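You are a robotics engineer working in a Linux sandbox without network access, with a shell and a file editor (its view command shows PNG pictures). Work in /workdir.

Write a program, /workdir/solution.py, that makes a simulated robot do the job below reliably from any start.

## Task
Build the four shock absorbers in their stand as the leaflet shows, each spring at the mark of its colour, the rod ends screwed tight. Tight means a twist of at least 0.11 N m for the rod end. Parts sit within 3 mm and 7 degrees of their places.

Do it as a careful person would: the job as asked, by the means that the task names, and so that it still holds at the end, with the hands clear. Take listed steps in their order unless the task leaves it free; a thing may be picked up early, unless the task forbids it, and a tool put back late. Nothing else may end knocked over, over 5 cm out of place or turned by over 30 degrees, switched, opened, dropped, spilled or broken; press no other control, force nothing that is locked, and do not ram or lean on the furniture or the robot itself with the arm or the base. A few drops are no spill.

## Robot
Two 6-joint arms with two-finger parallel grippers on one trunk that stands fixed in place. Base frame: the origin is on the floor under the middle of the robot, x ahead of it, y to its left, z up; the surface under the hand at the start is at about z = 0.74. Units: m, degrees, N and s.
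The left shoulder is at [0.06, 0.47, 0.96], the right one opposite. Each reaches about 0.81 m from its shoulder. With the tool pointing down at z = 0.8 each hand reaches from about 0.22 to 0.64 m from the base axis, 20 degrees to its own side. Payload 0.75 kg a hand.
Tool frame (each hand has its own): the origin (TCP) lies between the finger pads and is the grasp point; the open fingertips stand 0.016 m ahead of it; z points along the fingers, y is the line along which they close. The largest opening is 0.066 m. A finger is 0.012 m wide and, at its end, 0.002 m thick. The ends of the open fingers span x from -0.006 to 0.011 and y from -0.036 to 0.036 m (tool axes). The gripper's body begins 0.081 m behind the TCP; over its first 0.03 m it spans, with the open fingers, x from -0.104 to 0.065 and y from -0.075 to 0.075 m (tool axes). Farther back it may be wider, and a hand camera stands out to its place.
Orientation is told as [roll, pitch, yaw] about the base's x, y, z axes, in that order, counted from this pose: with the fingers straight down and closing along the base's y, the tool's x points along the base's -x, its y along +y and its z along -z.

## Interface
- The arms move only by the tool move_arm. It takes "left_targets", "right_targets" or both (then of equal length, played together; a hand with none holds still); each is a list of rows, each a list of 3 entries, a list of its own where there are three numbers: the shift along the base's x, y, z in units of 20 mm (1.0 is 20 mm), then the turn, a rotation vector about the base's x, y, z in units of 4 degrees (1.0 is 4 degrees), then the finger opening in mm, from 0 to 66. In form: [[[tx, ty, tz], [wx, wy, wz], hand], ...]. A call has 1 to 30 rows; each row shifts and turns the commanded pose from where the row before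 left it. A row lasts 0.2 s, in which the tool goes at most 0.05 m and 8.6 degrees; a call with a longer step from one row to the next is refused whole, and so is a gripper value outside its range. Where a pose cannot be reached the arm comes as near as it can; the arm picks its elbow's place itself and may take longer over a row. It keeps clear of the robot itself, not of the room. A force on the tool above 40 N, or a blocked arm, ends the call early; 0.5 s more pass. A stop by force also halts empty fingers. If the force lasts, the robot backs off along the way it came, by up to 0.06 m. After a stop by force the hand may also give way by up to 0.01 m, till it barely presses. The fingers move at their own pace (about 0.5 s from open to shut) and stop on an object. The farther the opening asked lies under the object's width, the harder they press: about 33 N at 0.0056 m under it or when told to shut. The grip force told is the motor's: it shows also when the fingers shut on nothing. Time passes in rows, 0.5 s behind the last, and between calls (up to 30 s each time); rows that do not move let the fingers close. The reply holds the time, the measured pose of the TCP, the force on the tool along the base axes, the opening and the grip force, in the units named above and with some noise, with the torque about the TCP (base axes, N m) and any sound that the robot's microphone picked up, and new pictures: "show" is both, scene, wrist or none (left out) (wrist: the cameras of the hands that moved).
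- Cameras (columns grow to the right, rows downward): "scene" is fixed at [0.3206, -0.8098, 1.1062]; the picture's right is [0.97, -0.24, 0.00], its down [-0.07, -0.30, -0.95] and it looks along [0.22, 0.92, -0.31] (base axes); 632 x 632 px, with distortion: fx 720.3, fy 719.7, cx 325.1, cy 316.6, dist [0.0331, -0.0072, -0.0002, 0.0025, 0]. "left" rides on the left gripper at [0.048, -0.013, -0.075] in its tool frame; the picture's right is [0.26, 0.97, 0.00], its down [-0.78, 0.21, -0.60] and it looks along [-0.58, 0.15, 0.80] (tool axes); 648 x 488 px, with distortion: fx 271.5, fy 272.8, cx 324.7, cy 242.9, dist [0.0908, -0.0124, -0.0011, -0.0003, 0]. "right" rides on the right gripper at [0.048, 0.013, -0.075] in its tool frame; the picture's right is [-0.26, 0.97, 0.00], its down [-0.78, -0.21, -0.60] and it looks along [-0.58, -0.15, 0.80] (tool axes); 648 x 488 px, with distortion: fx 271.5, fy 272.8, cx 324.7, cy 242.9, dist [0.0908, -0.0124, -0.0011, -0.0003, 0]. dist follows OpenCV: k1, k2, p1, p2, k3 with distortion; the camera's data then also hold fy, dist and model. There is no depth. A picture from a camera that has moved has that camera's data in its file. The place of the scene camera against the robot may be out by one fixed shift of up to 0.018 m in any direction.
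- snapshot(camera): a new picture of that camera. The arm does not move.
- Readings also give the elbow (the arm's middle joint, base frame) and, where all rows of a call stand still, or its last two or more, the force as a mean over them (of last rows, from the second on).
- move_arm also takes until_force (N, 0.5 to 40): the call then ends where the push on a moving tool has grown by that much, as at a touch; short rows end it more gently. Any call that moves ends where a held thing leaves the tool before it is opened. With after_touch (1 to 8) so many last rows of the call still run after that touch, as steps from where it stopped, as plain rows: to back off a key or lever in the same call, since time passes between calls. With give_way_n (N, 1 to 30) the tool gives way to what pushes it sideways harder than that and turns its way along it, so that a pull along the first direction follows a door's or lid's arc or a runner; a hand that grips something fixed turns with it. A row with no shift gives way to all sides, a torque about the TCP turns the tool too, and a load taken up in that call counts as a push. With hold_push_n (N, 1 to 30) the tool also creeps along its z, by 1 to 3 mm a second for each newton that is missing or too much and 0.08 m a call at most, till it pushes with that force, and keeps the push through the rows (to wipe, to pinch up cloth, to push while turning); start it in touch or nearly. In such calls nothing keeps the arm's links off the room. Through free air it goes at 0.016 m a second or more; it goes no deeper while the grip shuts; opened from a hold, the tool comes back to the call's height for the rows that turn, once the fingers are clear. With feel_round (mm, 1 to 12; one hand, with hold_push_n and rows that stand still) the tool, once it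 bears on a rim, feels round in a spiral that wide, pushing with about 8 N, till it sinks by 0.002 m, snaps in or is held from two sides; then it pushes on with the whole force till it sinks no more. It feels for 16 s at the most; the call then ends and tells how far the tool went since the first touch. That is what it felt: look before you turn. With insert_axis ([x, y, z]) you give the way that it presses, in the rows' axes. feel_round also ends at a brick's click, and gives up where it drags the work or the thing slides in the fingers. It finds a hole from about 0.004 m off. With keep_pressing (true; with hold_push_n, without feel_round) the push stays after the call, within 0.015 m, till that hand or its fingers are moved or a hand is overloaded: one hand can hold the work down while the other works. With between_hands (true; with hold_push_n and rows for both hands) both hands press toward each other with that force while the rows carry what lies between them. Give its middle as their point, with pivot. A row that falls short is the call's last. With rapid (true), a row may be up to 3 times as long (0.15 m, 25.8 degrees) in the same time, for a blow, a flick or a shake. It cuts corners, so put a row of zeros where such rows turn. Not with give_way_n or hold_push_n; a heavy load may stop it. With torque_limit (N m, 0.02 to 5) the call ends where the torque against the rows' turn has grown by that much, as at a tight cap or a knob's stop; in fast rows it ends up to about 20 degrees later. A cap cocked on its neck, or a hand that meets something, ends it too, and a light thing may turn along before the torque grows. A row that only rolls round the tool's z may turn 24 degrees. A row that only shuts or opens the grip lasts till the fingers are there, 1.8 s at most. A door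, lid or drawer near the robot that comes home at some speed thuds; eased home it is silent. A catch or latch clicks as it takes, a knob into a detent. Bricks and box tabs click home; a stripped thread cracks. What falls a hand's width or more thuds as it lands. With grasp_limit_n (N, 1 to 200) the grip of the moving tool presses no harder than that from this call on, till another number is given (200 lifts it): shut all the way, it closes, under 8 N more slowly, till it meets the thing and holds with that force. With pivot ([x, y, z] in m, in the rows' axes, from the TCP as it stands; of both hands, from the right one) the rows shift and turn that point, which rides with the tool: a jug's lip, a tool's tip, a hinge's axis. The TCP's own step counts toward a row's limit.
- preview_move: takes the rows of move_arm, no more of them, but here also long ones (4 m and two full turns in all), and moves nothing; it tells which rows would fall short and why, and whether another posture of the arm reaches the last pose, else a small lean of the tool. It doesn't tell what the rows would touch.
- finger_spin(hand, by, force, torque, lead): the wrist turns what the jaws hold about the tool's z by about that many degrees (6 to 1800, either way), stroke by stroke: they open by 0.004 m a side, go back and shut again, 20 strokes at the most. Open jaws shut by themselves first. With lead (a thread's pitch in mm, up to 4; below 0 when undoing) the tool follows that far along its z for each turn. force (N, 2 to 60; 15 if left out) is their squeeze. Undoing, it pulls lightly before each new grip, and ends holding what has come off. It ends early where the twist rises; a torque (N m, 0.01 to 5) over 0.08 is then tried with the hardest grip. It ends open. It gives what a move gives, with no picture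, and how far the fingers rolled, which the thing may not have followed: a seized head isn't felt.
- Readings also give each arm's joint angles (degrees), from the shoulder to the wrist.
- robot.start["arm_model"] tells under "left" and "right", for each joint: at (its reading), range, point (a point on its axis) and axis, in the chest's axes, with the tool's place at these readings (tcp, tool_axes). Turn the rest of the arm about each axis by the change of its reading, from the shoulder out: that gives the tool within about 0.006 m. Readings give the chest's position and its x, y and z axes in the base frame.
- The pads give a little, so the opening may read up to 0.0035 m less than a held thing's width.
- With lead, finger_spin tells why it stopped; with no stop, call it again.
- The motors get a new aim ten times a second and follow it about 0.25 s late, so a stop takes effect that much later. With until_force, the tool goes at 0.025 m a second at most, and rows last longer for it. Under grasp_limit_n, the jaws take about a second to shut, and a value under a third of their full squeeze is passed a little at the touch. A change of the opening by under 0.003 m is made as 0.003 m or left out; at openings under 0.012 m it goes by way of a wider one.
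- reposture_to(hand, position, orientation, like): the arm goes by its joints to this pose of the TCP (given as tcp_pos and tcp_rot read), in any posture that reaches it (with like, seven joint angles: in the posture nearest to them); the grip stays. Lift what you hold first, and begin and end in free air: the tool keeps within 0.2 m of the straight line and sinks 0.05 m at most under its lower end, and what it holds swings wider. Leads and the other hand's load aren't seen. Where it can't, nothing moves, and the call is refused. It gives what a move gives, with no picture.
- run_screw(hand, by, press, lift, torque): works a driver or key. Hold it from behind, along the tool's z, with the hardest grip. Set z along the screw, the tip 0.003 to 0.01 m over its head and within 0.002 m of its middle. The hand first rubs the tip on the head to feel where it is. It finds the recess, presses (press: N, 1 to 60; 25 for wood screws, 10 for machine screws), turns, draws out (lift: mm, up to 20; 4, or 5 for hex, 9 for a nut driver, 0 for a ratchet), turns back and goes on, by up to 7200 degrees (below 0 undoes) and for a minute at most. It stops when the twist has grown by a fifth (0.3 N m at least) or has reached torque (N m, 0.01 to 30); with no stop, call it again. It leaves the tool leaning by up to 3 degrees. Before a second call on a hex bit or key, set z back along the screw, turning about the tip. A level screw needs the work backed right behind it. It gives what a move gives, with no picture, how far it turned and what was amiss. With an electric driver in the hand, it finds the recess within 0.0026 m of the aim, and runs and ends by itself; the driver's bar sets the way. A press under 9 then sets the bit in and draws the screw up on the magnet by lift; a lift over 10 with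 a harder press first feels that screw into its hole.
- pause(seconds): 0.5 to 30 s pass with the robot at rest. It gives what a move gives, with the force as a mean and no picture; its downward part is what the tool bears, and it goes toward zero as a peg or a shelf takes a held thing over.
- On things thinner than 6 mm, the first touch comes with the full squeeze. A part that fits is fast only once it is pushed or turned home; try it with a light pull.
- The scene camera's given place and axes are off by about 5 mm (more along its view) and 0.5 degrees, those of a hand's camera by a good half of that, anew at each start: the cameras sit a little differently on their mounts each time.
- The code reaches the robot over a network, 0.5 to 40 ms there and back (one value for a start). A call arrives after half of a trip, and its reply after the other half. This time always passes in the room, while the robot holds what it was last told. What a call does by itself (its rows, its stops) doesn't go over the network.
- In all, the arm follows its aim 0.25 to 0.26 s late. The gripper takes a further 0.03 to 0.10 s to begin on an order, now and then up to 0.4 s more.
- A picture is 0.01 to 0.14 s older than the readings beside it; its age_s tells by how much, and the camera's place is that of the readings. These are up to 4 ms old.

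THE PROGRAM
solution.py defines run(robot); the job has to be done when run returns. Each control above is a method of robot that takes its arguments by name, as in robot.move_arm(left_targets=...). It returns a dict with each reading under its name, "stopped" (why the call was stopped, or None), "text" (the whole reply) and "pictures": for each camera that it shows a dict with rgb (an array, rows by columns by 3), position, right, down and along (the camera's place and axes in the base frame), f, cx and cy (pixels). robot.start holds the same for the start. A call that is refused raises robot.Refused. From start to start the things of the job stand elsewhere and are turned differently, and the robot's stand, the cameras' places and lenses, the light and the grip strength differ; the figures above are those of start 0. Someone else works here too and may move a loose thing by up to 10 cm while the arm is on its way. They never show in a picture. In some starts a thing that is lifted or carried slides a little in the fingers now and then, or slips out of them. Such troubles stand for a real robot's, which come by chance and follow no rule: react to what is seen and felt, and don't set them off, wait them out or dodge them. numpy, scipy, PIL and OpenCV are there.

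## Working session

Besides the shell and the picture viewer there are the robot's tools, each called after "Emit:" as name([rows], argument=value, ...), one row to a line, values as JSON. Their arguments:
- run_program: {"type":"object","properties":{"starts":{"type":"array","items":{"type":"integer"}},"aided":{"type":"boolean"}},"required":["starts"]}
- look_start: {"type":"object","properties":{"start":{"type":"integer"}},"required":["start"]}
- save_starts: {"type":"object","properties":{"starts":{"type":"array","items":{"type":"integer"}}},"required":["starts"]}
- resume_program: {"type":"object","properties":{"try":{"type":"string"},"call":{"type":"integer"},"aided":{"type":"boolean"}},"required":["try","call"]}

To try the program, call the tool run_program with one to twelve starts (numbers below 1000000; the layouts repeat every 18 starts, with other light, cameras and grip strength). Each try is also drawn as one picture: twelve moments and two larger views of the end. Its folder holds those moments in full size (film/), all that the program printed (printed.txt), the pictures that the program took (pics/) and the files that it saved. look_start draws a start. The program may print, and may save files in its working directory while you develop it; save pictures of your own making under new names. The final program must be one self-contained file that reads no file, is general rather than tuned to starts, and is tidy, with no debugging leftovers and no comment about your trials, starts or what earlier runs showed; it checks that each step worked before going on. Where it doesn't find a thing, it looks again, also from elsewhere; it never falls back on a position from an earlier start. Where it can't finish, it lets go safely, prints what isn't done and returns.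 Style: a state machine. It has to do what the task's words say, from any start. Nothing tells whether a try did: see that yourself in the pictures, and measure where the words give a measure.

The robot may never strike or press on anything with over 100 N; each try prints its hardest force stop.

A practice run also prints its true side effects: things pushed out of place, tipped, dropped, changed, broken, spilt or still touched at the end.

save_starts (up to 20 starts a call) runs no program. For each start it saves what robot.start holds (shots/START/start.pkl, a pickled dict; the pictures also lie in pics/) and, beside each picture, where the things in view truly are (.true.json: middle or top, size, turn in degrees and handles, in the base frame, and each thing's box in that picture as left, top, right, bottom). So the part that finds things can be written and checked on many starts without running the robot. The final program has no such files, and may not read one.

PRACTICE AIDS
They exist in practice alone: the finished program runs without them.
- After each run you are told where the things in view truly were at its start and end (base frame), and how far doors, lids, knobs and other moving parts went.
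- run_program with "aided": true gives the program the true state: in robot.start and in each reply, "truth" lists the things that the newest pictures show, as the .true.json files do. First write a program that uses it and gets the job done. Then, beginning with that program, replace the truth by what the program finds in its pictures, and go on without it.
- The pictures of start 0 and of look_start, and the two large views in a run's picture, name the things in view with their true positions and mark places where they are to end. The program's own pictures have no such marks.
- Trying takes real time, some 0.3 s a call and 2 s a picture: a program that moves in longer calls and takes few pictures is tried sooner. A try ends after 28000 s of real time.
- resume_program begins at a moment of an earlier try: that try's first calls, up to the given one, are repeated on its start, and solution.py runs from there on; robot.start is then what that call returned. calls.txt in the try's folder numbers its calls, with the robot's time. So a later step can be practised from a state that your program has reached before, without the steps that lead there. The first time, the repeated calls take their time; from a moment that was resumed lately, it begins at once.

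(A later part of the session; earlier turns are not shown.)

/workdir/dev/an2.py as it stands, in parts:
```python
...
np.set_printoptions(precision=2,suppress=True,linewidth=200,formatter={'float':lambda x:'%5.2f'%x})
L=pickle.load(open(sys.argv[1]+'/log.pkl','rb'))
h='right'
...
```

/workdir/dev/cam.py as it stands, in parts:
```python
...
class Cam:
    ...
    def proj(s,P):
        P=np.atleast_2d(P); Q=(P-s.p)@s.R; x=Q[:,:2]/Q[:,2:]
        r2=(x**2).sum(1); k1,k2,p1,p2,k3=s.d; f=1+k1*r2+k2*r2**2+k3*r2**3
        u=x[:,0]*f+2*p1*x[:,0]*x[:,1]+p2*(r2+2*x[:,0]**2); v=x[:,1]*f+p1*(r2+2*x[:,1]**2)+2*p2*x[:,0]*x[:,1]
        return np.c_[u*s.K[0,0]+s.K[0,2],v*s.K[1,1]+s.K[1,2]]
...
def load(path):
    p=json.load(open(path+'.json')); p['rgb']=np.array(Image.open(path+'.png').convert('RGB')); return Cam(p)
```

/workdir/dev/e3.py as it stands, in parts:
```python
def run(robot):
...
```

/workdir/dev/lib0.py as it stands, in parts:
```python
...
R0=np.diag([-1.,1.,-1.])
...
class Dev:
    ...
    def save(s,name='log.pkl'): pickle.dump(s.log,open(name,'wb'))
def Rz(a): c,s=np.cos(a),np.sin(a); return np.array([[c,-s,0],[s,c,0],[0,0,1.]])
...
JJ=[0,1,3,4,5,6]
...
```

Emit:
run_program(starts=[0,3,6,10], aided=true)

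```text
start 0: the program ran to its end; ended at 53 s after 28 calls; force stops 0; side effects: none; picture: runs/004_start0/film.png
truly, at the start (base frame, m): shock damper middle [0.489, 0.146, 0.766], turned -90.0 degrees; preload collar middle [0.389, 0.193, 0.753], turned -85.0 degrees; coil spring middle [0.572, -0.075, 0.778], turned -75.0 degrees; spring cup middle [0.386, 0.033, 0.756], turned 118.0 degrees; shock damper middle [0.489, 0.194, 0.766], turned -90.0 degrees; preload collar middle [0.561, 0.03, 0.753], turned 138.0 degrees; coil spring middle [0.552, -0.172, 0.778], turned -90.0 degrees; spring cup middle [0.354, -0.019, 0.756], turned -120.0 degrees; shock damper middle [0.489, 0.242, 0.766], turned -90.0 degrees; preload collar middle [0.393, 0.247, 0.753], turned 37.0 degrees; coil spring middle [0.552, -0.22, 0.778], turned -90.0 degrees; spring cup middle [0.622, -0.211, 0.756], turned -2.0 degrees; shock damper middle [0.489, 0.29, 0.766], turned -90.0 degrees; preload collar middle [0.372, 0.29, 0.753], turned -90.0 degrees; coil spring middle [0.525, -0.285, 0.778], turned 163.0 degrees; spring cup middle [0.478, -0.342, 0.747], turned -9.0 degrees
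truly, at the end (base frame, m): shock damper middle [0.489, 0.146, 0.766], turned -90.0 degrees; preload collar middle [0.389, 0.193, 0.753], turned -85.0 degrees; coil spring middle [0.572, -0.075, 0.778], turned -75.0 degrees; spring cup middle [0.386, 0.033, 0.756], turned 118.0 degrees; shock damper middle [0.489, 0.194, 0.766], turned -90.0 degrees; preload collar middle [0.561, 0.03, 0.753], turned 138.0 degrees; coil spring middle [0.552, -0.172, 0.778], turned -90.0 degrees; spring cup middle [0.354, -0.019, 0.756], turned -120.0 degrees; shock damper middle [0.489, 0.242, 0.766], turned -90.0 degrees; preload collar middle [0.393, 0.247, 0.753], turned 37.0 degrees; coil spring middle [0.552, -0.22, 0.778], turned -90.0 degrees; spring cup middle [0.622, -0.211, 0.756], turned -2.0 degrees; shock damper middle [0.489, 0.29, 0.766], turned -90.0 degrees; preload collar middle [0.372, 0.29, 0.753], turned -90.0 degrees; coil spring middle [0.525, -0.285, 0.778], turned 163.0 degrees; spring cup middle [0.478, -0.342, 0.747], turned -9.0 degrees
-26.4, 17.5] F [9.6, 9.9, -3.4] M [-0.29, 0.15, 0.09] w 0.066 0.0
 t=19.8 r p [ 0.4157 -0.0505  0.9188] err mm [-2.8 -3.1 -7.2] rot [1.5, -7.2, 13.9] F [-11.6, -14.3, -3.0] M [0.31, -0.09, 0.02] w 0.066 0.1
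 t=21.2 r p [ 0.4086 -0.0192  0.9274] err mm [ -1.9  -2.1 -20.1] rot [13.3, -11.1, 10.2] F [14.8, 17.5, -0.1] M [-0.18, 0.28, 0.01] w 0.066 0.0
 t=23.1 r p [ 0.4154 -0.0218  0.876 ] err mm [-4.  -2.9 -8.5] rot [11.2, -28.8, -21.4] F [-7.8, -14.7, 0.3] M [0.31, 0.06, 0.11] w 0.066 0.1
 t=24.6 r p [ 0.383  -0.0087  0.8847] err mm [ -4.1  -3.9 -15.1] rot [13.5, -25.6, -31.4] F [-1.3, -1.5, -2.0] M [-0.2, 0.0, -0.04] w 0.066 0.1
 t=25.9 r p [0.3406 0.0366 0.8936] err mm [ -2.2  -0.1 -21.6] rot [21.1, -22.6, -29.7] F [6.3, 15.7, -3.6] M [-0.28, -0.03, -0.09] w 0.066 0.0
 t=31.6 l p [0.4371 0.0768 0.8824] err mm [-4.7  4.5 -8. ] rot [2.7, -21.4, -80.7] F [-9.6, 8.8, -0.1] M [-0.02, -0.23, 0.03] w 0.066 0.0
 t=33.4 l p [0.3559 0.1152 0.8871] err mm [ -2.8   2.9 -12.9] rot [2.6, -28.0, -57.5] F [9.9, -11.0, -3.2] M [0.24, 0.29, 0.03] w 0.066 0.0
 t=35.1 l p [0.4383 0.0594 0.9422] err mm [ 0.4 -0.3 -7.9] rot [-0.2, 0.9, -51.6] F [-19.7, 20.9, -5.6] M [-0.19, -0.26, -0.06] w 0.066 0.0
 t=36.7 l p [0.466  0.1001 0.8947] err mm [ -0.8   1.9 -21.2] rot [0.0, -14.6, -42.3] F [15.7, -14.5, -1.9] M [0.23, 0.25, 0.01] w 0.066 0.0
 t=38.2 l p [0.4452 0.0611 0.9825] err mm [-1.4  2.9 -8.4] rot [2.6, -8.3, -25.8] F [-17.0, 18.9, -7.7] M [-0.32, -0.16, -0.05] w 0.066 0.0
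 t=40.2 l p [0.4219 0.0253 0.8638] err mm [ -1.8   4.5 -16.9] rot [-19.9, -30.8, -10.2] F [8.3, -11.4, -3.1] M [0.36, 0.15, 0.01] w 0.066 0.0
 t=41.8 l p [0.3838 0.0428 0.9343] err mm [ -1.2   4.7 -25. ] rot [-18.6, -24.0, 3.9] F [1.2, -0.2, -7.7] M [-0.35, -0.09, -0.09] w 0.066 0.0
 t=43.5 l p [ 0.4481 -0.0118  0.8838] err mm [ -2.6   1.2 -14.3] rot [-9.3, -11.5, 21.2] F [-15.2, 22.6, -2.8] M [-0.22, -0.3, -0.06] w 0.066 0.0
 t=44.9 l p [0.4699 0.032  0.852 ] err mm [ -0.8   5.3 -24.9] rot [-6.8, -7.6, 27.7] F [20.8, -23.5, -1.8] M [0.32, 0.18, 0.04] w 0.066 0.0
 t=47.0 l p [ 0.3241 -0.0204  0.9238] err mm [ -3.9  -2.9 -20.5] rot [-4.9, -35.9, -2.9] F [3.0, -9.9, -3.7] M [-0.27, 0.07, -0.15] w 0.066 0.1
 t=49.0 l p [0.4059 0.0133 0.8511] err mm [ -1.3   3.5 -10.4] rot [-14.8, -26.5, 38.5] F [-8.3, 14.7, 1.4] M [-0.17, -0.12, -0.2] w 0.066 0.0
 t=50.3 l p [ 0.3639 -0.0142  0.8797] err mm [ -1.7   1.4 -25.1] rot [-22.9, -20.8, 37.8] F [8.1, -19.9, -3.1] M [0.3, 0.16, 0.19] w 0.066 0.1
time 82.49311232566833

start 3: the program ran to its end; ended at 57 s after 28 calls; force stops 0; side effects: none; picture: runs/004_start3/film.png
truly, at the start (base frame, m): shock damper middle [0.439, 0.196, 0.766], turned -90.0 degrees; preload collar middle [0.528, -0.004, 0.753], turned -128.0 degrees; coil spring middle [0.459, -0.085, 0.778], turned 167.0 degrees; spring cup middle [0.324, 0.079, 0.756], turned 20.0 degrees; shock damper middle [0.439, 0.244, 0.766], turned -90.0 degrees; coil spring middle [0.525, -0.107, 0.778], turned -5.0 degrees; spring cup middle [0.367, 0.145, 0.756], turned -72.0 degrees; shock damper middle [0.439, 0.292, 0.766], turned -90.0 degrees; coil spring middle [0.502, -0.189, 0.778], turned 119.0 degrees; spring cup middle [0.422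, -0.17, 0.756], turned -90.0 degrees; shock damper middle [0.439, 0.34, 0.766], turned -90.0 degrees; preload collar middle [0.292, 0.337, 0.753], turned 15.0 degrees; coil spring middle [0.456, -0.286, 0.769], turned -74.0 degrees; spring cup middle [0.371, -0.277, 0.747], turned -133.0 degrees; rod end middle [0.342, -0.074, 0.761], turned -90.0 degrees; rod end middle [0.312, -0.114, 0.754], turned -33.0 degrees
truly, at the end (base frame, m): shock damper middle [0.439, 0.196, 0.766], turned -90.0 degrees; preload collar middle [0.528, -0.004, 0.753], turned -128.0 degrees; coil spring middle [0.459, -0.085, 0.778], turned 167.0 degrees; spring cup middle [0.324, 0.079, 0.756], turned 20.0 degrees; shock damper middle [0.439, 0.244, 0.766], turned -90.0 degrees; preload collar middle [0.292, 0.249, 0.753], turned -177.0 degrees; coil spring middle [0.525, -0.107, 0.778], turned -5.0 degrees; spring cup middle [0.367, 0.145, 0.756], turned -72.0 degrees; shock damper middle [0.439, 0.292, 0.766], turned -90.0 degrees; preload collar middle [0.322, 0.292, 0.753], turned -90.0 degrees; coil spring middle [0.502, -0.189, 0.778], turned 119.0 degrees; spring cup middle [0.422, -0.17, 0.756], turned -90.0 degrees; shock damper middle [0.439, 0.34, 0.766], turned -90.0 degrees; preload collar middle [0.292, 0.337, 0.753], turned 15.0 degrees; coil spring middle [0.456, -0.286, 0.769], turned -74.0 degrees; spring cup middle [0.371, -0.277, 0.747], turned -133.0 degrees
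5 -4.1 -9.3] rot [9.6, -10.4, 15.1] F [-14.0, -19.2, -3.7] M [0.2, -0.33, 0.05] w 0.066 0.0
 t=20.8 r p [ 0.2804 -0.0248  0.8629] err mm [ -1.5  -3.2 -13.9] rot [-15.9, -34.9, 74.1] F [4.8, 12.5, -5.4] M [-0.29, -0.04, -0.3] w 0.066 0.0
 t=23.0 r p [ 0.374  -0.0143  0.8894] err mm [-4.6 -3.9 -8.8] rot [2.3, -24.9, 25.8] F [-7.1, -12.5, -1.6] M [0.31, -0.23, 0.16] w 0.066 0.0
 t=24.5 r p [0.3334 0.033  0.889 ] err mm [-3.2 -5.9 -9.7] rot [19.8, -19.9, 10.8] F [-4.9, -9.7, 2.1] M [-0.32, 0.05, 0.05] w 0.066 0.0
 t=26.2 r p [0.3344 0.0465 0.9171] err mm [ -2.   -2.8 -10.1] rot [-8.2, -29.3, 26.0] F [-5.7, -17.2, -1.7] M [0.38, 0.05, 0.14] w 0.066 0.0
 t=28.0 r p [0.3486 0.083  0.8745] err mm [ -2.5  -4.1 -11.8] rot [5.1, -19.3, 1.7] F [-4.1, -10.2, 1.4] M [-0.22, -0.01, -0.08] w 0.066 0.1
 t=35.0 l p [0.401  0.2336 0.8989] err mm [-4.4  2.4 -4.5] rot [21.7, -26.3, -122.2] F [-9.6, 3.7, 0.3] M [0.17, -0.32, 0.1] w 0.066 0.2
 t=38.0 l p [0.4008 0.0834 0.8739] err mm [-3.2  3.2 -5.3] rot [-3.8, -4.7, -42.0] F [-10.2, 11.9, -1.1] M [-0.33, -0.17, 0.06] w 0.066 0.1
 t=39.1 l p [0.3964 0.0564 0.8719] err mm [-5.3  2.  -6.2] rot [0.5, -9.1, -44.5] F [-8.8, 12.0, 1.5] M [0.21, 0.33, 0.03] w 0.066 0.0
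 t=40.7 l p [0.3901 0.1508 0.957 ] err mm [  0.9   0.3 -13.3] rot [-4.3, -11.9, -31.8] F [10.7, -10.7, -0.5] M [-0.12, -0.35, -0.01] w 0.066 0.1
 t=42.2 l p [0.3742 0.0864 0.8873] err mm [-3.2  7.3 -8.9] rot [7.0, -15.8, -47.9] F [-7.4, 9.9, 2.2] M [0.22, 0.23, 0.12] w 0.066 0.0
 t=43.6 l p [0.3777 0.0976 0.9001] err mm [-3.7  3.8 -7.3] rot [3.9, -8.6, -34.5] F [-8.4, 11.2, -1.9] M [-0.21, -0.31, -0.12] w 0.066 0.0
 t=45.3 l p [0.3348 0.1319 0.8595] err mm [  0.4   4.1 -11.4] rot [12.9, -21.3, -56.2] F [6.8, -11.4, -4.0] M [0.3, 0.2, 0.14] w 0.066 0.0
 t=47.5 l p [0.3841 0.0918 0.884 ] err mm [-1.8  5.  -6.2] rot [1.8, -2.7, -12.7] F [-9.8, 12.2, -1.5] M [-0.21, -0.28, -0.06] w 0.066 0.1
 t=49.2 l p [0.397  0.0991 0.9367] err mm [ -2.3   2.3 -22.3] rot [1.6, -3.7, 12.1] F [0.0, -1.1, -7.2] M [-0.33, -0.1, -0.03] w 0.066 0.1
 t=50.9 l p [0.4526 0.0291 0.9067] err mm [ -0.5   2.3 -10. ] rot [-5.7, -7.9, 40.1] F [-16.3, 20.7, -2.3] M [-0.35, -0.09, -0.04] w 0.066 0.0
 t=53.1 l p [0.3161 0.0681 0.8779] err mm [  1.    4.1 -14.2] rot [-23.7, -34.5, 21.3] F [4.6, -12.4, -4.8] M [0.22, -0.01, 0.34] w 0.066 0.1
 t=54.8 l p [ 0.3228 -0.0353  0.9048] err mm [  1.    5.2 -10.1] rot [-25.6, -29.9, 51.4] F [-4.2, 19.3, -0.3] M [-0.25, -0.15, -0.24] w 0.066 0.1
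time 85.85156726837158

start 6: the program ran to its end; ended at 51 s after 28 calls; force stops 0; side effects: none; picture: runs/004_start6/film.png
truly, at the start (base frame, m): shock damper middle [0.489, 0.146, 0.766], turned -90.0 degrees; preload collar middle [0.583, -0.061, 0.753], turned -73.0 degrees; coil spring middle [0.552, -0.124, 0.778], turned -90.0 degrees; spring cup middle [0.578, 0.125, 0.756], turned 165.0 degrees; shock damper middle [0.489, 0.194, 0.766], turned -90.0 degrees; preload collar middle [0.359, 0.104, 0.753], turned 102.0 degrees; coil spring middle [0.578, -0.16, 0.778], turned -84.0 degrees; spring cup middle [0.346, -0.084, 0.756], turned -60.0 degrees; shock damper middle [0.489, 0.242, 0.766], turned -90.0 degrees; preload collar middle [0.402, 0.248, 0.753], turned 173.0 degrees; coil spring middle [0.552, -0.22, 0.778], turned -90.0 degrees; spring cup middle [0.639, -0.232, 0.75], turned 69.0 degrees; shock damper middle [0.489, 0.29, 0.766], turned -90.0 degrees; preload collar middle [0.372, 0.29, 0.753], turned -90.0 degrees; coil spring middle [0.589, -0.364, 0.769], turned -114.0 degrees; spring cup middle [0.533, -0.33, 0.747], turned -179.0 degrees
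truly, at the end (base frame, m): shock damper middle [0.489, 0.146, 0.766], turned -90.0 degrees; preload collar middle [0.583, -0.061, 0.753], turned -73.0 degrees; coil spring middle [0.552, -0.124, 0.778], turned -90.0 degrees; spring cup middle [0.578, 0.125, 0.756], turned 165.0 degrees; shock damper middle [0.489, 0.194, 0.766], turned -90.0 degrees; preload collar middle [0.359, 0.104, 0.753], turned 102.0 degrees; coil spring middle [0.578, -0.16, 0.778], turned -84.0 degrees; spring cup middle [0.346, -0.084, 0.756], turned -60.0 degrees; shock damper middle [0.489, 0.242, 0.766], turned -90.0 degrees; preload collar middle [0.402, 0.248, 0.753], turned 173.0 degrees; coil spring middle [0.552, -0.22, 0.778], turned -90.0 degrees; spring cup middle [0.639, -0.232, 0.75], turned 69.0 degrees; shock damper middle [0.489, 0.29, 0.766], turned -90.0 degrees; preload collar middle [0.372, 0.29, 0.753], turned -90.0 degrees; coil spring middle [0.589, -0.364, 0.769], turned -114.0 degrees; spring cup middle [0.533, -0.33, 0.747], turned -179.0 degrees
.1, 20.3] F [13.5, 12.6, -5.2] M [-0.16, 0.28, 0.01] w 0.0659 0.1
 t=16.8 r p [ 0.4309 -0.0747  0.8633] err mm [ -5.6  -6.2 -25. ] rot [1.4, -20.4, 24.1] F [0.6, 0.7, -7.7] M [0.26, -0.11, 0.01] w 0.0659 0.1
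 t=18.1 r p [ 0.3824 -0.0408  0.9475] err mm [-3.5 -1.7 -7.6] rot [-7.4, -12.6, 23.7] F [-9.6, -15.9, -3.6] M [0.32, -0.03, 0.09] w 0.0659 0.1
 t=19.7 r p [0.4107 0.0371 0.8681] err mm [ -2.8  -4.6 -12. ] rot [5.0, -19.8, 3.4] F [-10.1, -19.1, 1.0] M [-0.2, 0.23, -0.08] w 0.0659 0.0
 t=21.2 r p [ 0.3599 -0.0321  0.8417] err mm [ -2.4  -5.  -18.3] rot [25.3, -30.1, -3.7] F [7.1, 11.9, -6.0] M [-0.23, 0.02, -0.21] w 0.0659 0.0
 t=23.2 r p [ 0.3412 -0.0635  0.8949] err mm [ -2.5  -6.3 -20.2] rot [24.0, -24.8, -40.3] F [0.7, 0.4, -7.9] M [0.19, -0.12, 0.22] w 0.0659 0.0
 t=28.8 l p [0.4523 0.0734 0.8794] err mm [-2.8  4.4 -9.4] rot [1.8, -5.9, -96.4] F [-12.1, 13.0, -0.5] M [-0.01, 0.1, -0.01] w 0.0659 0.0
 t=30.1 l p [0.4099 0.0952 0.9357] err mm [ -0.8   0.5 -18.2] rot [11.2, -9.2, -92.7] F [12.1, -13.2, 0.1] M [0.17, 0.24, 0.02] w 0.0659 0.0
 t=32.5 l p [0.4088 0.0391 0.8695] err mm [-1.   1.9 -6. ] rot [-12.8, -31.3, -40.0] F [1.6, -1.2, 4.4] M [0.25, 0.18, -0.14] w 0.0659 0.1
 t=34.4 l p [0.373  0.0634 0.8716] err mm [ -3.7   3.8 -12.7] rot [10.1, -12.9, -68.1] F [-5.8, 8.0, -1.8] M [-0.27, -0.08, 0.02] w 0.0659 0.1
 t=36.0 l p [0.3715 0.1111 0.8699] err mm [ -2.5   1.7 -14.6] rot [2.4, -24.4, -54.4] F [8.2, -10.8, -4.0] M [0.17, 0.09, -0.04] w 0.0659 0.2
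 t=37.3 l p [0.4126 0.0672 0.8698] err mm [-3.2  3.4 -8.3] rot [16.3, -25.6, -66.4] F [-7.6, 10.0, 1.3] M [-0.28, -0.02, -0.06] w 0.0659 0.0
 t=39.2 l p [0.4785 0.0733 0.9069] err mm [-2.3  2.6 -9.6] rot [-0.3, -7.2, -34.8] F [-14.7, 13.5, -2.4] M [-0.06, -0.24, -0.03] w 0.0659 0.0
 t=40.8 l p [0.3719 0.1242 0.9168] err mm [ -0.8   1.9 -14.1] rot [-14.3, -19.2, -24.6] F [9.4, -10.4, -2.3] M [0.28, 0.18, -0.1] w 0.0659 0.0
 t=42.9 l p [0.3767 0.0852 0.8786] err mm [-1.9  3.3 -7.4] rot [22.4, -21.5, -66.0] F [-5.3, 10.7, 1.8] M [-0.23, -0.01, -0.08] w 0.0659 0.0
 t=45.4 l p [0.4007 0.0331 0.9224] err mm [-2.9  3.  -9.4] rot [-10.6, -10.2, -3.8] F [-10.7, 12.8, -1.5] M [-0.18, -0.24, -0.02] w 0.0659 0.1
 t=47.1 l p [0.4214 0.0121 0.9466] err mm [-0.8  2.6 -9.7] rot [-5.9, -11.5, 25.4] F [-13.7, 19.9, -4.2] M [-0.3, -0.09, -0.12] w 0.0659 0.1
 t=49.1 l p [0.3488 0.0702 0.8784] err mm [ -1.5   1.  -15.2] rot [-28.4, -22.9, 9.0] F [7.8, -10.5, -4.2] M [0.26, 0.02, 0.07] w 0.0659 0.1
time 80.70291376113892

start 10: the program ran to its end; ended at 54 s after 28 calls; force stops 0; side effects: none; picture: runs/004_start10/film.png
truly, at the start (base frame, m): shock damper middle [0.439, 0.146, 0.766], turned -90.0 degrees; preload collar middle [0.329, -0.039, 0.753], turned -104.0 degrees; coil spring middle [0.54, -0.13, 0.778], turned -36.0 degrees; spring cup middle [0.312, -0.139, 0.756], turned 98.0 degrees; shock damper middle [0.439, 0.194, 0.766], turned -90.0 degrees; preload collar middle [0.364, 0.071, 0.753], turned 34.0 degrees; coil spring middle [0.496, -0.146, 0.778], turned -177.0 degrees; spring cup middle [0.307, 0.028, 0.756], turned 158.0 degrees; shock damper middle [0.439, 0.242, 0.766], turned -90.0 degrees; preload collar middle [0.322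, 0.242, 0.753], turned -90.0 degrees; coil spring middle [0.46, -0.244, 0.778], turned -83.0 degrees; spring cup middle [0.309, -0.235, 0.756], turned -22.0 degrees; shock damper middle [0.439, 0.29, 0.766], turned -90.0 degrees; preload collar middle [0.343, 0.284, 0.753], turned -74.0 degrees; coil spring middle [0.562, -0.261, 0.778], turned 79.0 degrees; spring cup middle [0.424, -0.312, 0.747], turned 82.0 degrees
truly, at the end (base frame, m): shock damper middle [0.439, 0.146, 0.766], turned -90.0 degrees; preload collar middle [0.329, -0.039, 0.753], turned -104.0 degrees; coil spring middle [0.54, -0.13, 0.778], turned -36.0 degrees; spring cup middle [0.312, -0.139, 0.756], turned 98.0 degrees; shock damper middle [0.439, 0.194, 0.766], turned -90.0 degrees; preload collar middle [0.364, 0.071, 0.753], turned 34.0 degrees; coil spring middle [0.496, -0.146, 0.778], turned -177.0 degrees; spring cup middle [0.307, 0.028, 0.756], turned 158.0 degrees; shock damper middle [0.439, 0.242, 0.766], turned -90.0 degrees; coil spring middle [0.46, -0.244, 0.778], turned -83.0 degrees; spring cup middle [0.309, -0.235, 0.756], turned -22.0 degrees; shock damper middle [0.439, 0.29, 0.766], turned -90.0 degrees; preload collar middle [0.343, 0.284, 0.753], turned -74.0 degrees; coil spring middle [0.562, -0.261, 0.778], turned 79.0 degrees; spring cup middle [0.424, -0.312, 0.747], turned 82.0 degrees; rod end middle [0.348, -0.109, 0.754], turned 171.0 degrees
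-14.4] rot [-17.4, -27.3, 60.1] F [6.7, 12.6, -3.7] M [-0.25, 0.13, -0.2] w 0.066 0.1
 t=19.2 r p [ 0.3853 -0.0383  0.864 ] err mm [-3.2 -3.3 -9. ] rot [-0.6, -12.8, 11.9] F [-8.9, -13.8, -0.6] M [0.16, -0.21, 0.12] w 0.066 0.0
 t=20.8 r p [0.3191 0.0641 0.8589] err mm [-2.9 -1.6 -7.9] rot [-13.6, -20.9, 27.3] F [-8.8, -21.7, -0.8] M [0.3, 0.05, 0.13] w 0.066 0.0
 t=22.1 r p [0.3935 0.0157 0.8392] err mm [ -1.6  -5.5 -21.8] rot [-5.8, -26.6, 23.7] F [10.5, 18.9, -4.4] M [-0.2, 0.13, -0.15] w 0.066 0.1
 t=23.7 r p [ 0.2749 -0.0083  0.8847] err mm [ -1.5  -1.8 -18. ] rot [-6.2, -37.3, 26.9] F [3.6, 13.0, -5.1] M [0.23, 0.13, 0.12] w 0.066 0.0
 t=25.4 r p [ 0.3221 -0.006   0.8776] err mm [-3.  -5.  -9.8] rot [11.7, -26.0, -1.8] F [-5.6, -10.0, 0.5] M [-0.32, -0.03, -0.07] w 0.066 0.1
 t=31.5 l p [0.4617 0.075  0.8752] err mm [-4.4  3.6 -8.6] rot [4.2, -10.2, -103.3] F [-14.3, 11.7, -1.4] M [-0.17, -0.33, 0.05] w 0.066 0.0
 t=33.7 l p [0.3995 0.0692 0.8633] err mm [ -2.5   2.5 -17.2] rot [2.5, -24.2, -64.7] F [10.7, -12.5, -3.7] M [0.21, 0.31, -0.04] w 0.066 0.0
 t=35.2 l p [0.3935 0.0937 0.8609] err mm [ -1.6   3.8 -15.5] rot [21.7, -19.2, -82.4] F [9.8, -11.2, -3.1] M [0.31, 0.18, 0.15] w 0.066 0.1
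 t=37.0 l p [0.3687 0.0384 0.912 ] err mm [ 0.4  5.  -6.9] rot [0.5, -8.7, -58.5] F [-9.3, 13.7, -1.4] M [-0.25, -0.3, -0.03] w 0.066 0.0
 t=38.7 l p [0.386  0.0893 0.9442] err mm [ -0.8  -0.6 -16.3] rot [3.4, -10.5, -29.7] F [10.3, -13.6, -1.3] M [-0.27, -0.06, 0.0] w 0.066 0.0
 t=40.3 l p [0.3279 0.002  0.8923] err mm [-1.  -0.2 -3.3] rot [-12.1, -12.2, -20.9] F [1.0, -1.3, 5.2] M [0.37, 0.15, -0.09] w 0.066 0.1
 t=41.8 l p [0.3038 0.0199 0.9069] err mm [ -0.8   1.2 -16.3] rot [-3.8, -25.1, -30.6] F [6.9, -14.8, -2.4] M [0.31, 0.17, 0.16] w 0.066 0.1
 t=43.2 l p [0.2928 0.0687 0.933 ] err mm [  0.2   0.3 -13.1] rot [4.2, -26.5, -20.9] F [6.7, -13.8, -3.5] M [-0.35, 0.05, -0.14] w 0.066 0.0
 t=44.9 l p [0.3121 0.0851 0.8864] err mm [ -1.8   1.5 -10.5] rot [13.8, -35.0, -48.4] F [3.0, -9.3, -2.7] M [0.24, -0.01, 0.25] w 0.066 0.1
 t=47.7 l p [0.4048 0.0414 0.8647] err mm [-3.3  2.5 -7.3] rot [-7.1, -9.1, 19.5] F [-11.1, 12.7, 0.1] M [-0.24, -0.26, -0.08] w 0.066 0.1
 t=49.4 l p [0.2902 0.0266 0.9234] err mm [ -2.   -1.2 -16.8] rot [-6.9, -27.4, 23.0] F [5.5, -17.1, -2.8] M [-0.22, 0.1, -0.05] w 0.066 0.0
 t=51.0 l p [ 0.3263 -0.0107  0.861 ] err mm [-1.5  2.4 -8.5] rot [-24.1, -21.9, 46.4] F [-4.5, 13.1, 2.9] M [0.29, 0.09, 0.2] w 0.066 0.0
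time 82.40730118751526
```

```bash
cd /workdir/dev; ls ../runs; python3 -c "
from PIL import Image
import glob
W=Image.new('RGB',(432*4,325*4))
F=sorted(glob.glob('../runs/004_start10/pics/*[lr]*t.png'))[2:]
for i,n in enumerate(F[:8]+F[12:20]):
    W.paste(Image.open(n).resize((432,325)),((i%4)*432,(i//4)*325))
W.save('/tmp/a.png')"
```

```text
002_start0
003_start0
003_start3
004_start0
004_start10
004_start3
004_start6
```

View /tmp/a.png

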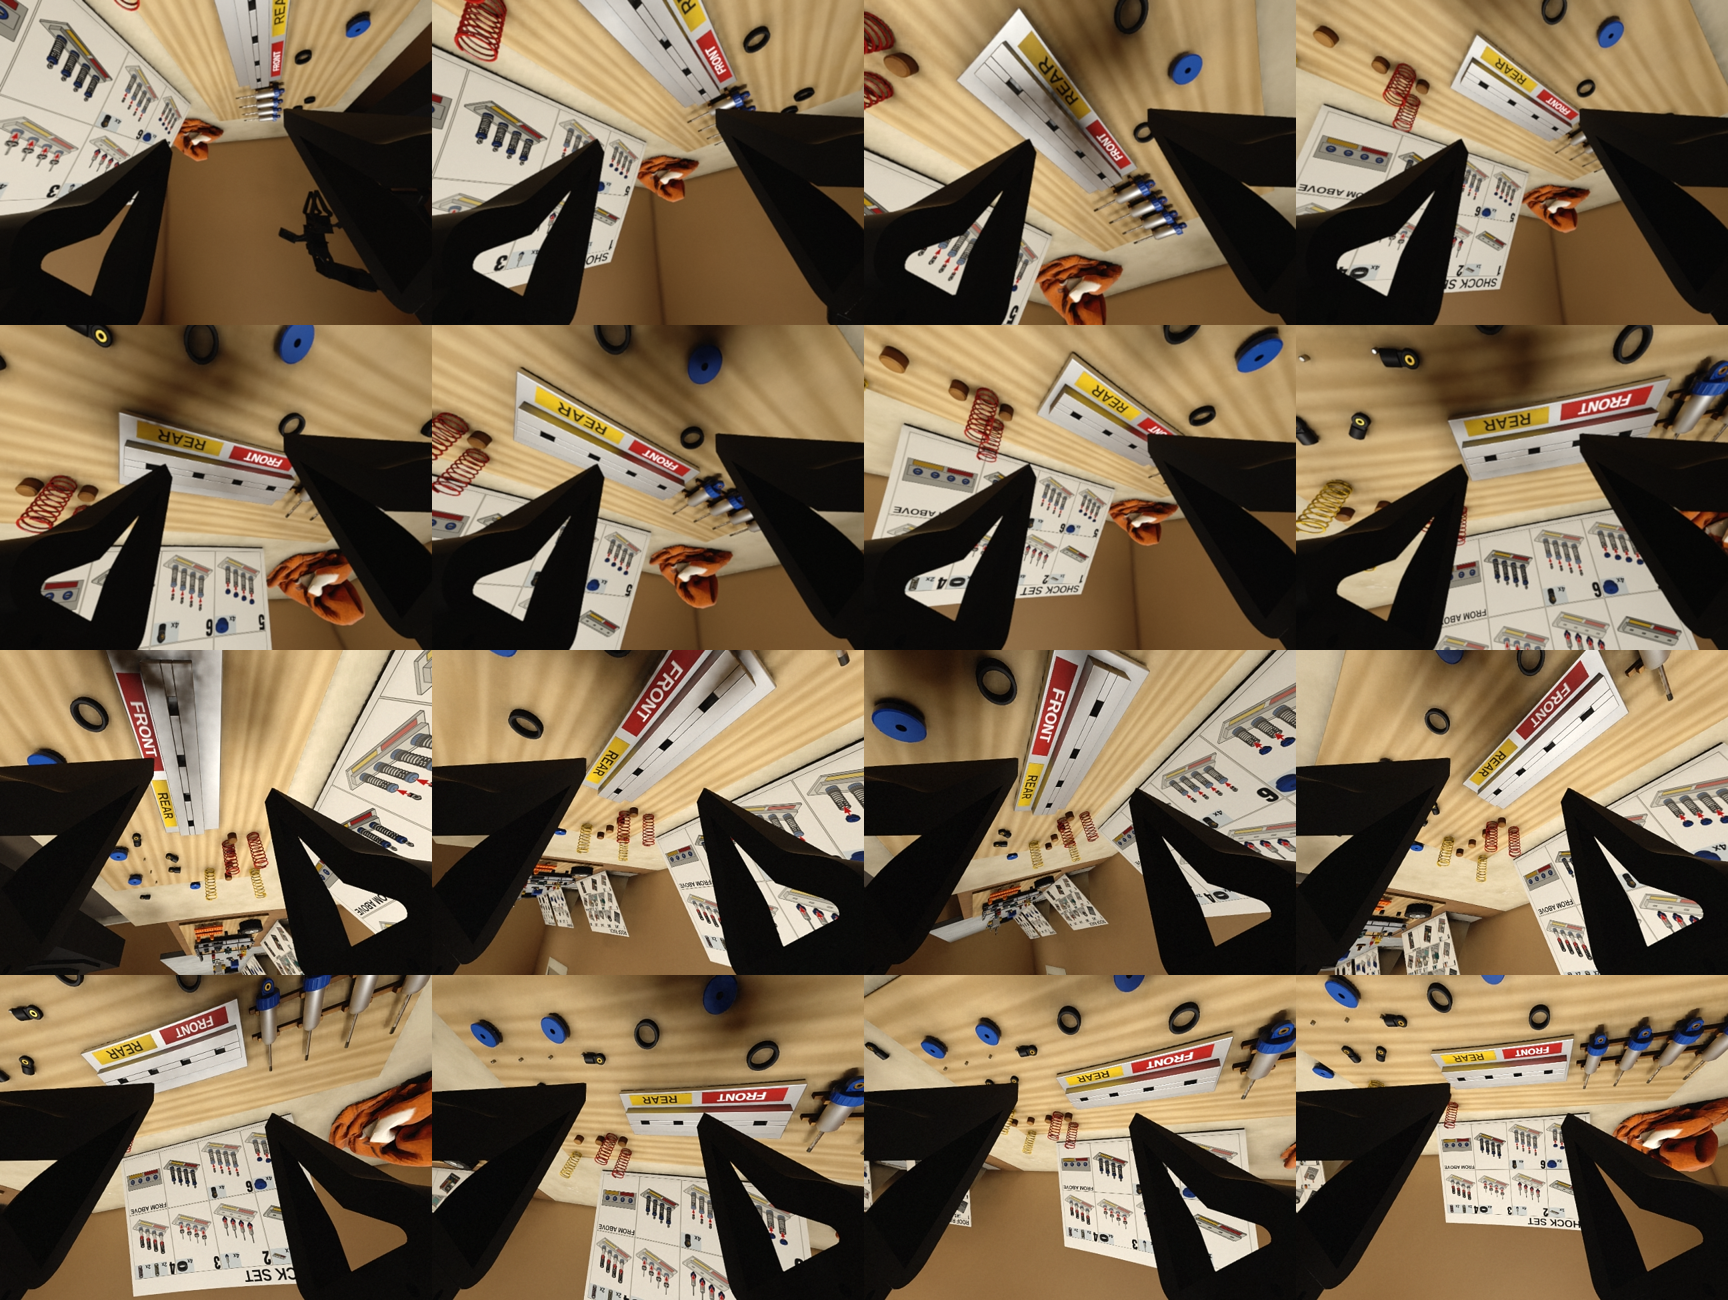

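```bash
cd /workdir/dev; cat > standfit.py <<'EOF'
from cam import *
from lib0 import rpy,ik,fk,Rz,JJ
from scipy.optimize import least_squares
import glob
def samp(img,uv):
    uv=uv.astype('f4'); return cv2.remap(img,uv[...,0],uv[...,1],cv2.INTER_LINEAR,borderMode=cv2.BORDER_REPLICATE)
def fingermask(rgb):
    g=cv2.GaussianBlur(rgb.max(2),(0,0),1.5); m=cv2.morphologyEx((g<np.percentile(g,20)+18).astype('u1'),cv2.MORPH_OPEN,np.ones((9,9)))
    n,l=cv2.connectedComponents(m); k=set(l[250:480,3])|set(l[200:480,-4])|set(l[-3,:]); k.discard(0)
    return cv2.dilate(np.isin(l,list(k)).astype('u1'),np.ones((11,11)))
NAMES='px0 px1 py zp lx0 lx1 ly0 ly1 bx by zb sx sy'.split()
G0=np.array([-.042,.042,.105,.005,-.038,-.022,.006,.090,.018,.099,.017,.0037,.0065])
def rect(x0,x1,y0,y1,z,n,vec):
    o=[]
    for a,b,out in(((x0,y0),(x0,y1),(-1,0)),((x1,y0),(x1,y1),(1,0)),((x0,y0),(x1,y0),(0,-1)),((x0,y1),(x1,y1),(0,1))):
        m=n[0] if out[0] else n[1]; t=(np.arange(m)+1)/(m+1)
        P=np.c_[a[0]+t*(b[0]-a[0]),a[1]+t*(b[1]-a[1]),np.full(m,z)]
        o.append(np.c_[P,np.tile([*out,0],(m,1)),np.tile(vec,(m,1))])
    return np.vstack(o)
def model(G):
    px0,px1,py,zp,lx0,lx1,ly0,ly1,bx,by,zb,sx,sy=G
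    o=[rect(lx0,lx1,ly0,ly1,zp,(20,6),[0,.5,.5]),rect(lx0,lx1,-ly1,-ly0,zp,(20,6),[0,0,1]),rect(px0,px1,-py,py,zp,(24,12),[0,0,-1]),rect(-bx,bx,-by,by,zb,(24,5),[-.33,-.33,-.33])]
    for y in(-.072,-.024,.024,.072): o.append(rect(-sx,sx,y-sy,y+sy,zb,(4,2),[.33,.33,.33]))
    return np.vstack(o)
def edges(c,img,fm,P,O,vec,rad):
    T=np.cross(O,[0,0,1]); uv=c.proj(P); t=c.proj(P+T*1e-4)-uv; t/=np.linalg.norm(t,axis=1)[:,None]; n=t[:,::-1]*[1,-1]
    n*=np.sign(((c.proj(P+O*1e-4)-uv)*n).sum(1))[:,None]
    s=np.arange(-rad-1,rad+1.01,0.5)
    pr=sum(samp(img,uv[:,None]+n[:,None]*s[:,None]+t[:,None]*k) for k in(-1,0,1))/3
    pr=(pr*vec[:,None]).sum(2); g=pr[:,2:]-pr[:,:-2]; s=s[1:-1]
    i=np.argmax((g*np.exp(-.5*(s/rad)**2))[:,1:-1],1)+1; k=np.arange(len(i)); a,b,d=g[k,i-1],g[k,i],g[k,i+1]
    off=s[i]+.5*np.clip((a-d)/(2*(a-2*b+d)-1e-9),-1,1); q=uv+n*off[:,None]
    ok=(b>4)&(b>=a)&(b>=d)&(samp(fm,q[None])[0]==0)&(q>3).all(1)&(q<[644,484]).all(1)&((P-c.p)@c.R[:,2]>0.02)
    return q,n,ok
def moved(c,p0,Ra,x):
    c.p=p0+x[:3]/1000; c.R=Rot.from_rotvec(np.radians(x[3:6])).as_matrix()@Ra
def fit(c,S,G):
    img=c.rgb.astype('f4'); fm=fingermask(c.rgb); M=model(G); P=M[:,:3]+S; p0,Ra=c.p.copy(),c.R.copy()
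    f=cv2.GaussianBlur(img,(0,0),1)+8; red=np.clip(np.log(f[...,0]/f[...,1])*1.0-.3,0,.8); yel=np.clip(np.log(f[...,1]/f[...,2])-.6,0,.8)*(red<.2)
    Q=np.array([[x,y,G[3]] for x in(-.036,-.030,-.024) for y in np.linspace(.008,.088,12)])
    Qo=np.array([[x,y,G[3]] for x in(-.041,-.019) for y in np.linspace(.008,.088,12)]+[[x,y,G[3]] for x in(-.036,-.030,-.024) for y in(0.001,.095)])
    best=(-9,0)
    D=np.array([[a,b,0] for a in np.arange(-.04,.041,.002) for b in np.arange(-.04,.041,.002)])
    for yaw in np.arange(-9,10,1.5):
      for sc in(.9,1,1.1):
        sco=0
        for im,sg in((red,1),(yel,-1)):
            for q,w in((Q,1),(Qo,-1)):
                W=(sc*q*[1,sg,1])@Rz(np.radians(yaw)).T+S; u=c.proj((W[None]+D[:,None]).reshape(-1,3)).reshape(len(D),-1,2)
                sco=sco+w*samp(im,u).mean(1)
        i=np.argmax(sco)
        if sco[i]>best[0]: best=(sco[i],yaw,D[i],sc)
    _,yaw,d,sc=best; A=Rz(np.radians(-yaw)); c.p=A@(p0-S-d)/sc+S; c.R=A@Ra
    x=np.r_[(c.p-p0)*1000,0,0,-yaw]
    for rad in(9,6,4,2.5,2):
        moved(c,p0,Ra,x); q,n,ok=edges(c,img,fm,P,M[:,3:6],M[:,6:],rad)
        def r(x):
            moved(c,p0,Ra,x); return np.r_[((c.proj(P[ok])-q[ok])*n[ok]).sum(1),x[:3]/100,x[3:]/30]
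        o=least_squares(r,x,loss='cauchy',f_scale=rad/5); x=o.x
    moved(c,p0,Ra,x)
    return dict(x=x,q=q,n=n,ok=ok,res=np.median(abs(o.fun)),p0=p0,R0=Ra,inl=(abs(o.fun)<.7).sum())
def views(run):
    L=pickle.load(open(run+'/log.pkl','rb')); o=[]
    d=[t['centre'] for t in L[2]['rep']['truth'] if 'damper' in t['name']]
    s=int(run.split('start')[1]); d=min([t['centre'] for t in json.load(open(f'../shots/{s%18}/pics/000_scene.true.json'))['things'] if 'damper' in t['name']],key=lambda c:c[1])
    S=np.array([d[0]-0.002,d[1]-0.136,0.749])
    for l in L:
        if l['tag']=='view':
            for h,p in l['rep']['pictures'].items(): o.append((h,Cam(p),l,S))
    return o
if __name__=='__main__':
    V=[v for s in(0,3,6,10) for v in views(f'../runs/004_start{s}')]; G=G0.copy()
    raw=[(v[1].p.copy(),v[1].R.copy()) for v in V]
    for it in range(2):
        F=[]
        for (h,c,l,S),(p,R) in zip(V,raw):
            c.p,c.R=p.copy(),R.copy(); F.append(fit(c,S,G))
        print(np.array([f['inl'] for f in F]),np.median([f['res'] for f in F]))
        for k in range(4):
            H=np.zeros((14,14)); b=np.zeros(14); Js=[]
            for (h,c,l,S),f in zip(V,F):
                def r(z):
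                    moved(c,f['p0'],f['R0'],f['x']+z[:6]); return ((c.proj(model(G+z[6:19]/1000)[f['ok'],:3]+S)-f['q'][f['ok']])*f['n'][f['ok']]).sum(1)+z[19]*np.sign(model(G)[f['ok'],8])
                r0=r(np.zeros(20)); Jm=np.array([(r(e*.01)-r0)/.01 for e in np.eye(20)]).T; w=1/(1+(r0/.4)**2)*(f['inl']>100)+1e-9
                A=Jm.T@(Jm*w[:,None]); g=Jm.T@(r0*w); Ai=np.linalg.inv(A[:6,:6]+1e-9*np.eye(6)); Js.append((Ai,A,g))
                H+=A[6:,6:]-A[6:,:6]@Ai@A[:6,6:]; b+=g[6:]-A[6:,:6]@Ai@g[:6]
            d=-np.linalg.solve(H+1e-6*np.eye(14),b); G=G+d[:13]/1000
            for f,(Ai,A,g) in zip(F,Js): f['x']=f['x']-Ai@(g[:6]+A[:6,6:]@d)
        print(dict(zip(NAMES,(G*1000).round(2).tolist())),'bleed',d[13])
    out=[]
    for (h,c,l,S),f in zip(V,F):
        moved(c,f['p0'],f['R0'],f['x']); out.append(dict(h=h,f=f,p=c.p,R=c.R,S=S,rep={k:v for k,v in l['rep'].items() if k!='pictures'},cmd=l['cmd']))
    pickle.dump((G,out),open('standfit.pkl','wb'))
    W=[]
    for i in(3,15,40,80):
        c=V[i][1]; im=cv2.resize(c.rgb,None,fx=2,fy=2,interpolation=cv2.INTER_CUBIC)
        for u,o in zip(c.proj(model(G)[:,:3]+V[i][3]),F[i]['ok']): cv2.circle(im,tuple(int(a*2+1) for a in u),1,(0,255,0) if o else(255,0,255),-1)
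        W.append(im[:560,200:1100])
    Image.fromarray(np.vstack([np.hstack(W[:2]),np.hstack(W[2:])])).save('/tmp/a.png')
EOF
time python3 standfit.py
```

```text
[145 126 112 136 177 145 195 180 197 188 171 195 171 177 207 123 192 173 190 167 121 147 150 159 130 161 202 173 183 191 161 180 179 170 200 169 186 161 169
  77 181 162 168 157 162 116 167 163 157 153 170 129 193 143 137 126 175 182 107 137 163 207 179 173 159 174 124 164 173 191 180 153 137 132 145 211 153 168
 128 161 134 135 104 133 132 175 180 188 172 173 187 189 166 172 180 165] 0.20842722584494422
{'px0': -41.31, 'px1': 40.84, 'py': 104.06, 'zp': -203.86, 'lx0': -38.77, 'lx1': -21.73, 'ly0': 6.01, 'ly1': 90.03, 'bx': 17.49, 'by': 97.69, 'zb': -191.44, 'sx': 3.98, 'sy': 6.55} bleed -0.035149997339638264
[ 27  80   6  48  36  87  29  25  40   8  12  63  87   8 116  95  83   6  15  59  72  29  15  21  86 110  49   7   6  10 111  11  11  22   6  16  34  74  43
  95  61  15  21  65 111  84  22  27  97  68  85  84 106  67  39  33  64  52  11  21 109 107  47   7  16   6 111  42  26  26 101  32  35  13  80   8  19  11
   8  26  24  38  27  13  33  50  14 100  81  17  25  22  11  87  17  33] 0.20966492853540636
{'px0': -43.87, 'px1': 41.33, 'py': 103.76, 'zp': -201.92, 'lx0': -39.91, 'lx1': -22.51, 'ly0': 5.31, 'ly1': 90.16, 'bx': 16.85, 'by': 97.54, 'zb': -190.65, 'sx': 4.12, 'sy': 8.06} bleed -0.08870661050919339
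real	3m3.610s
user	3m2.371s
sys	0m1.536s
```

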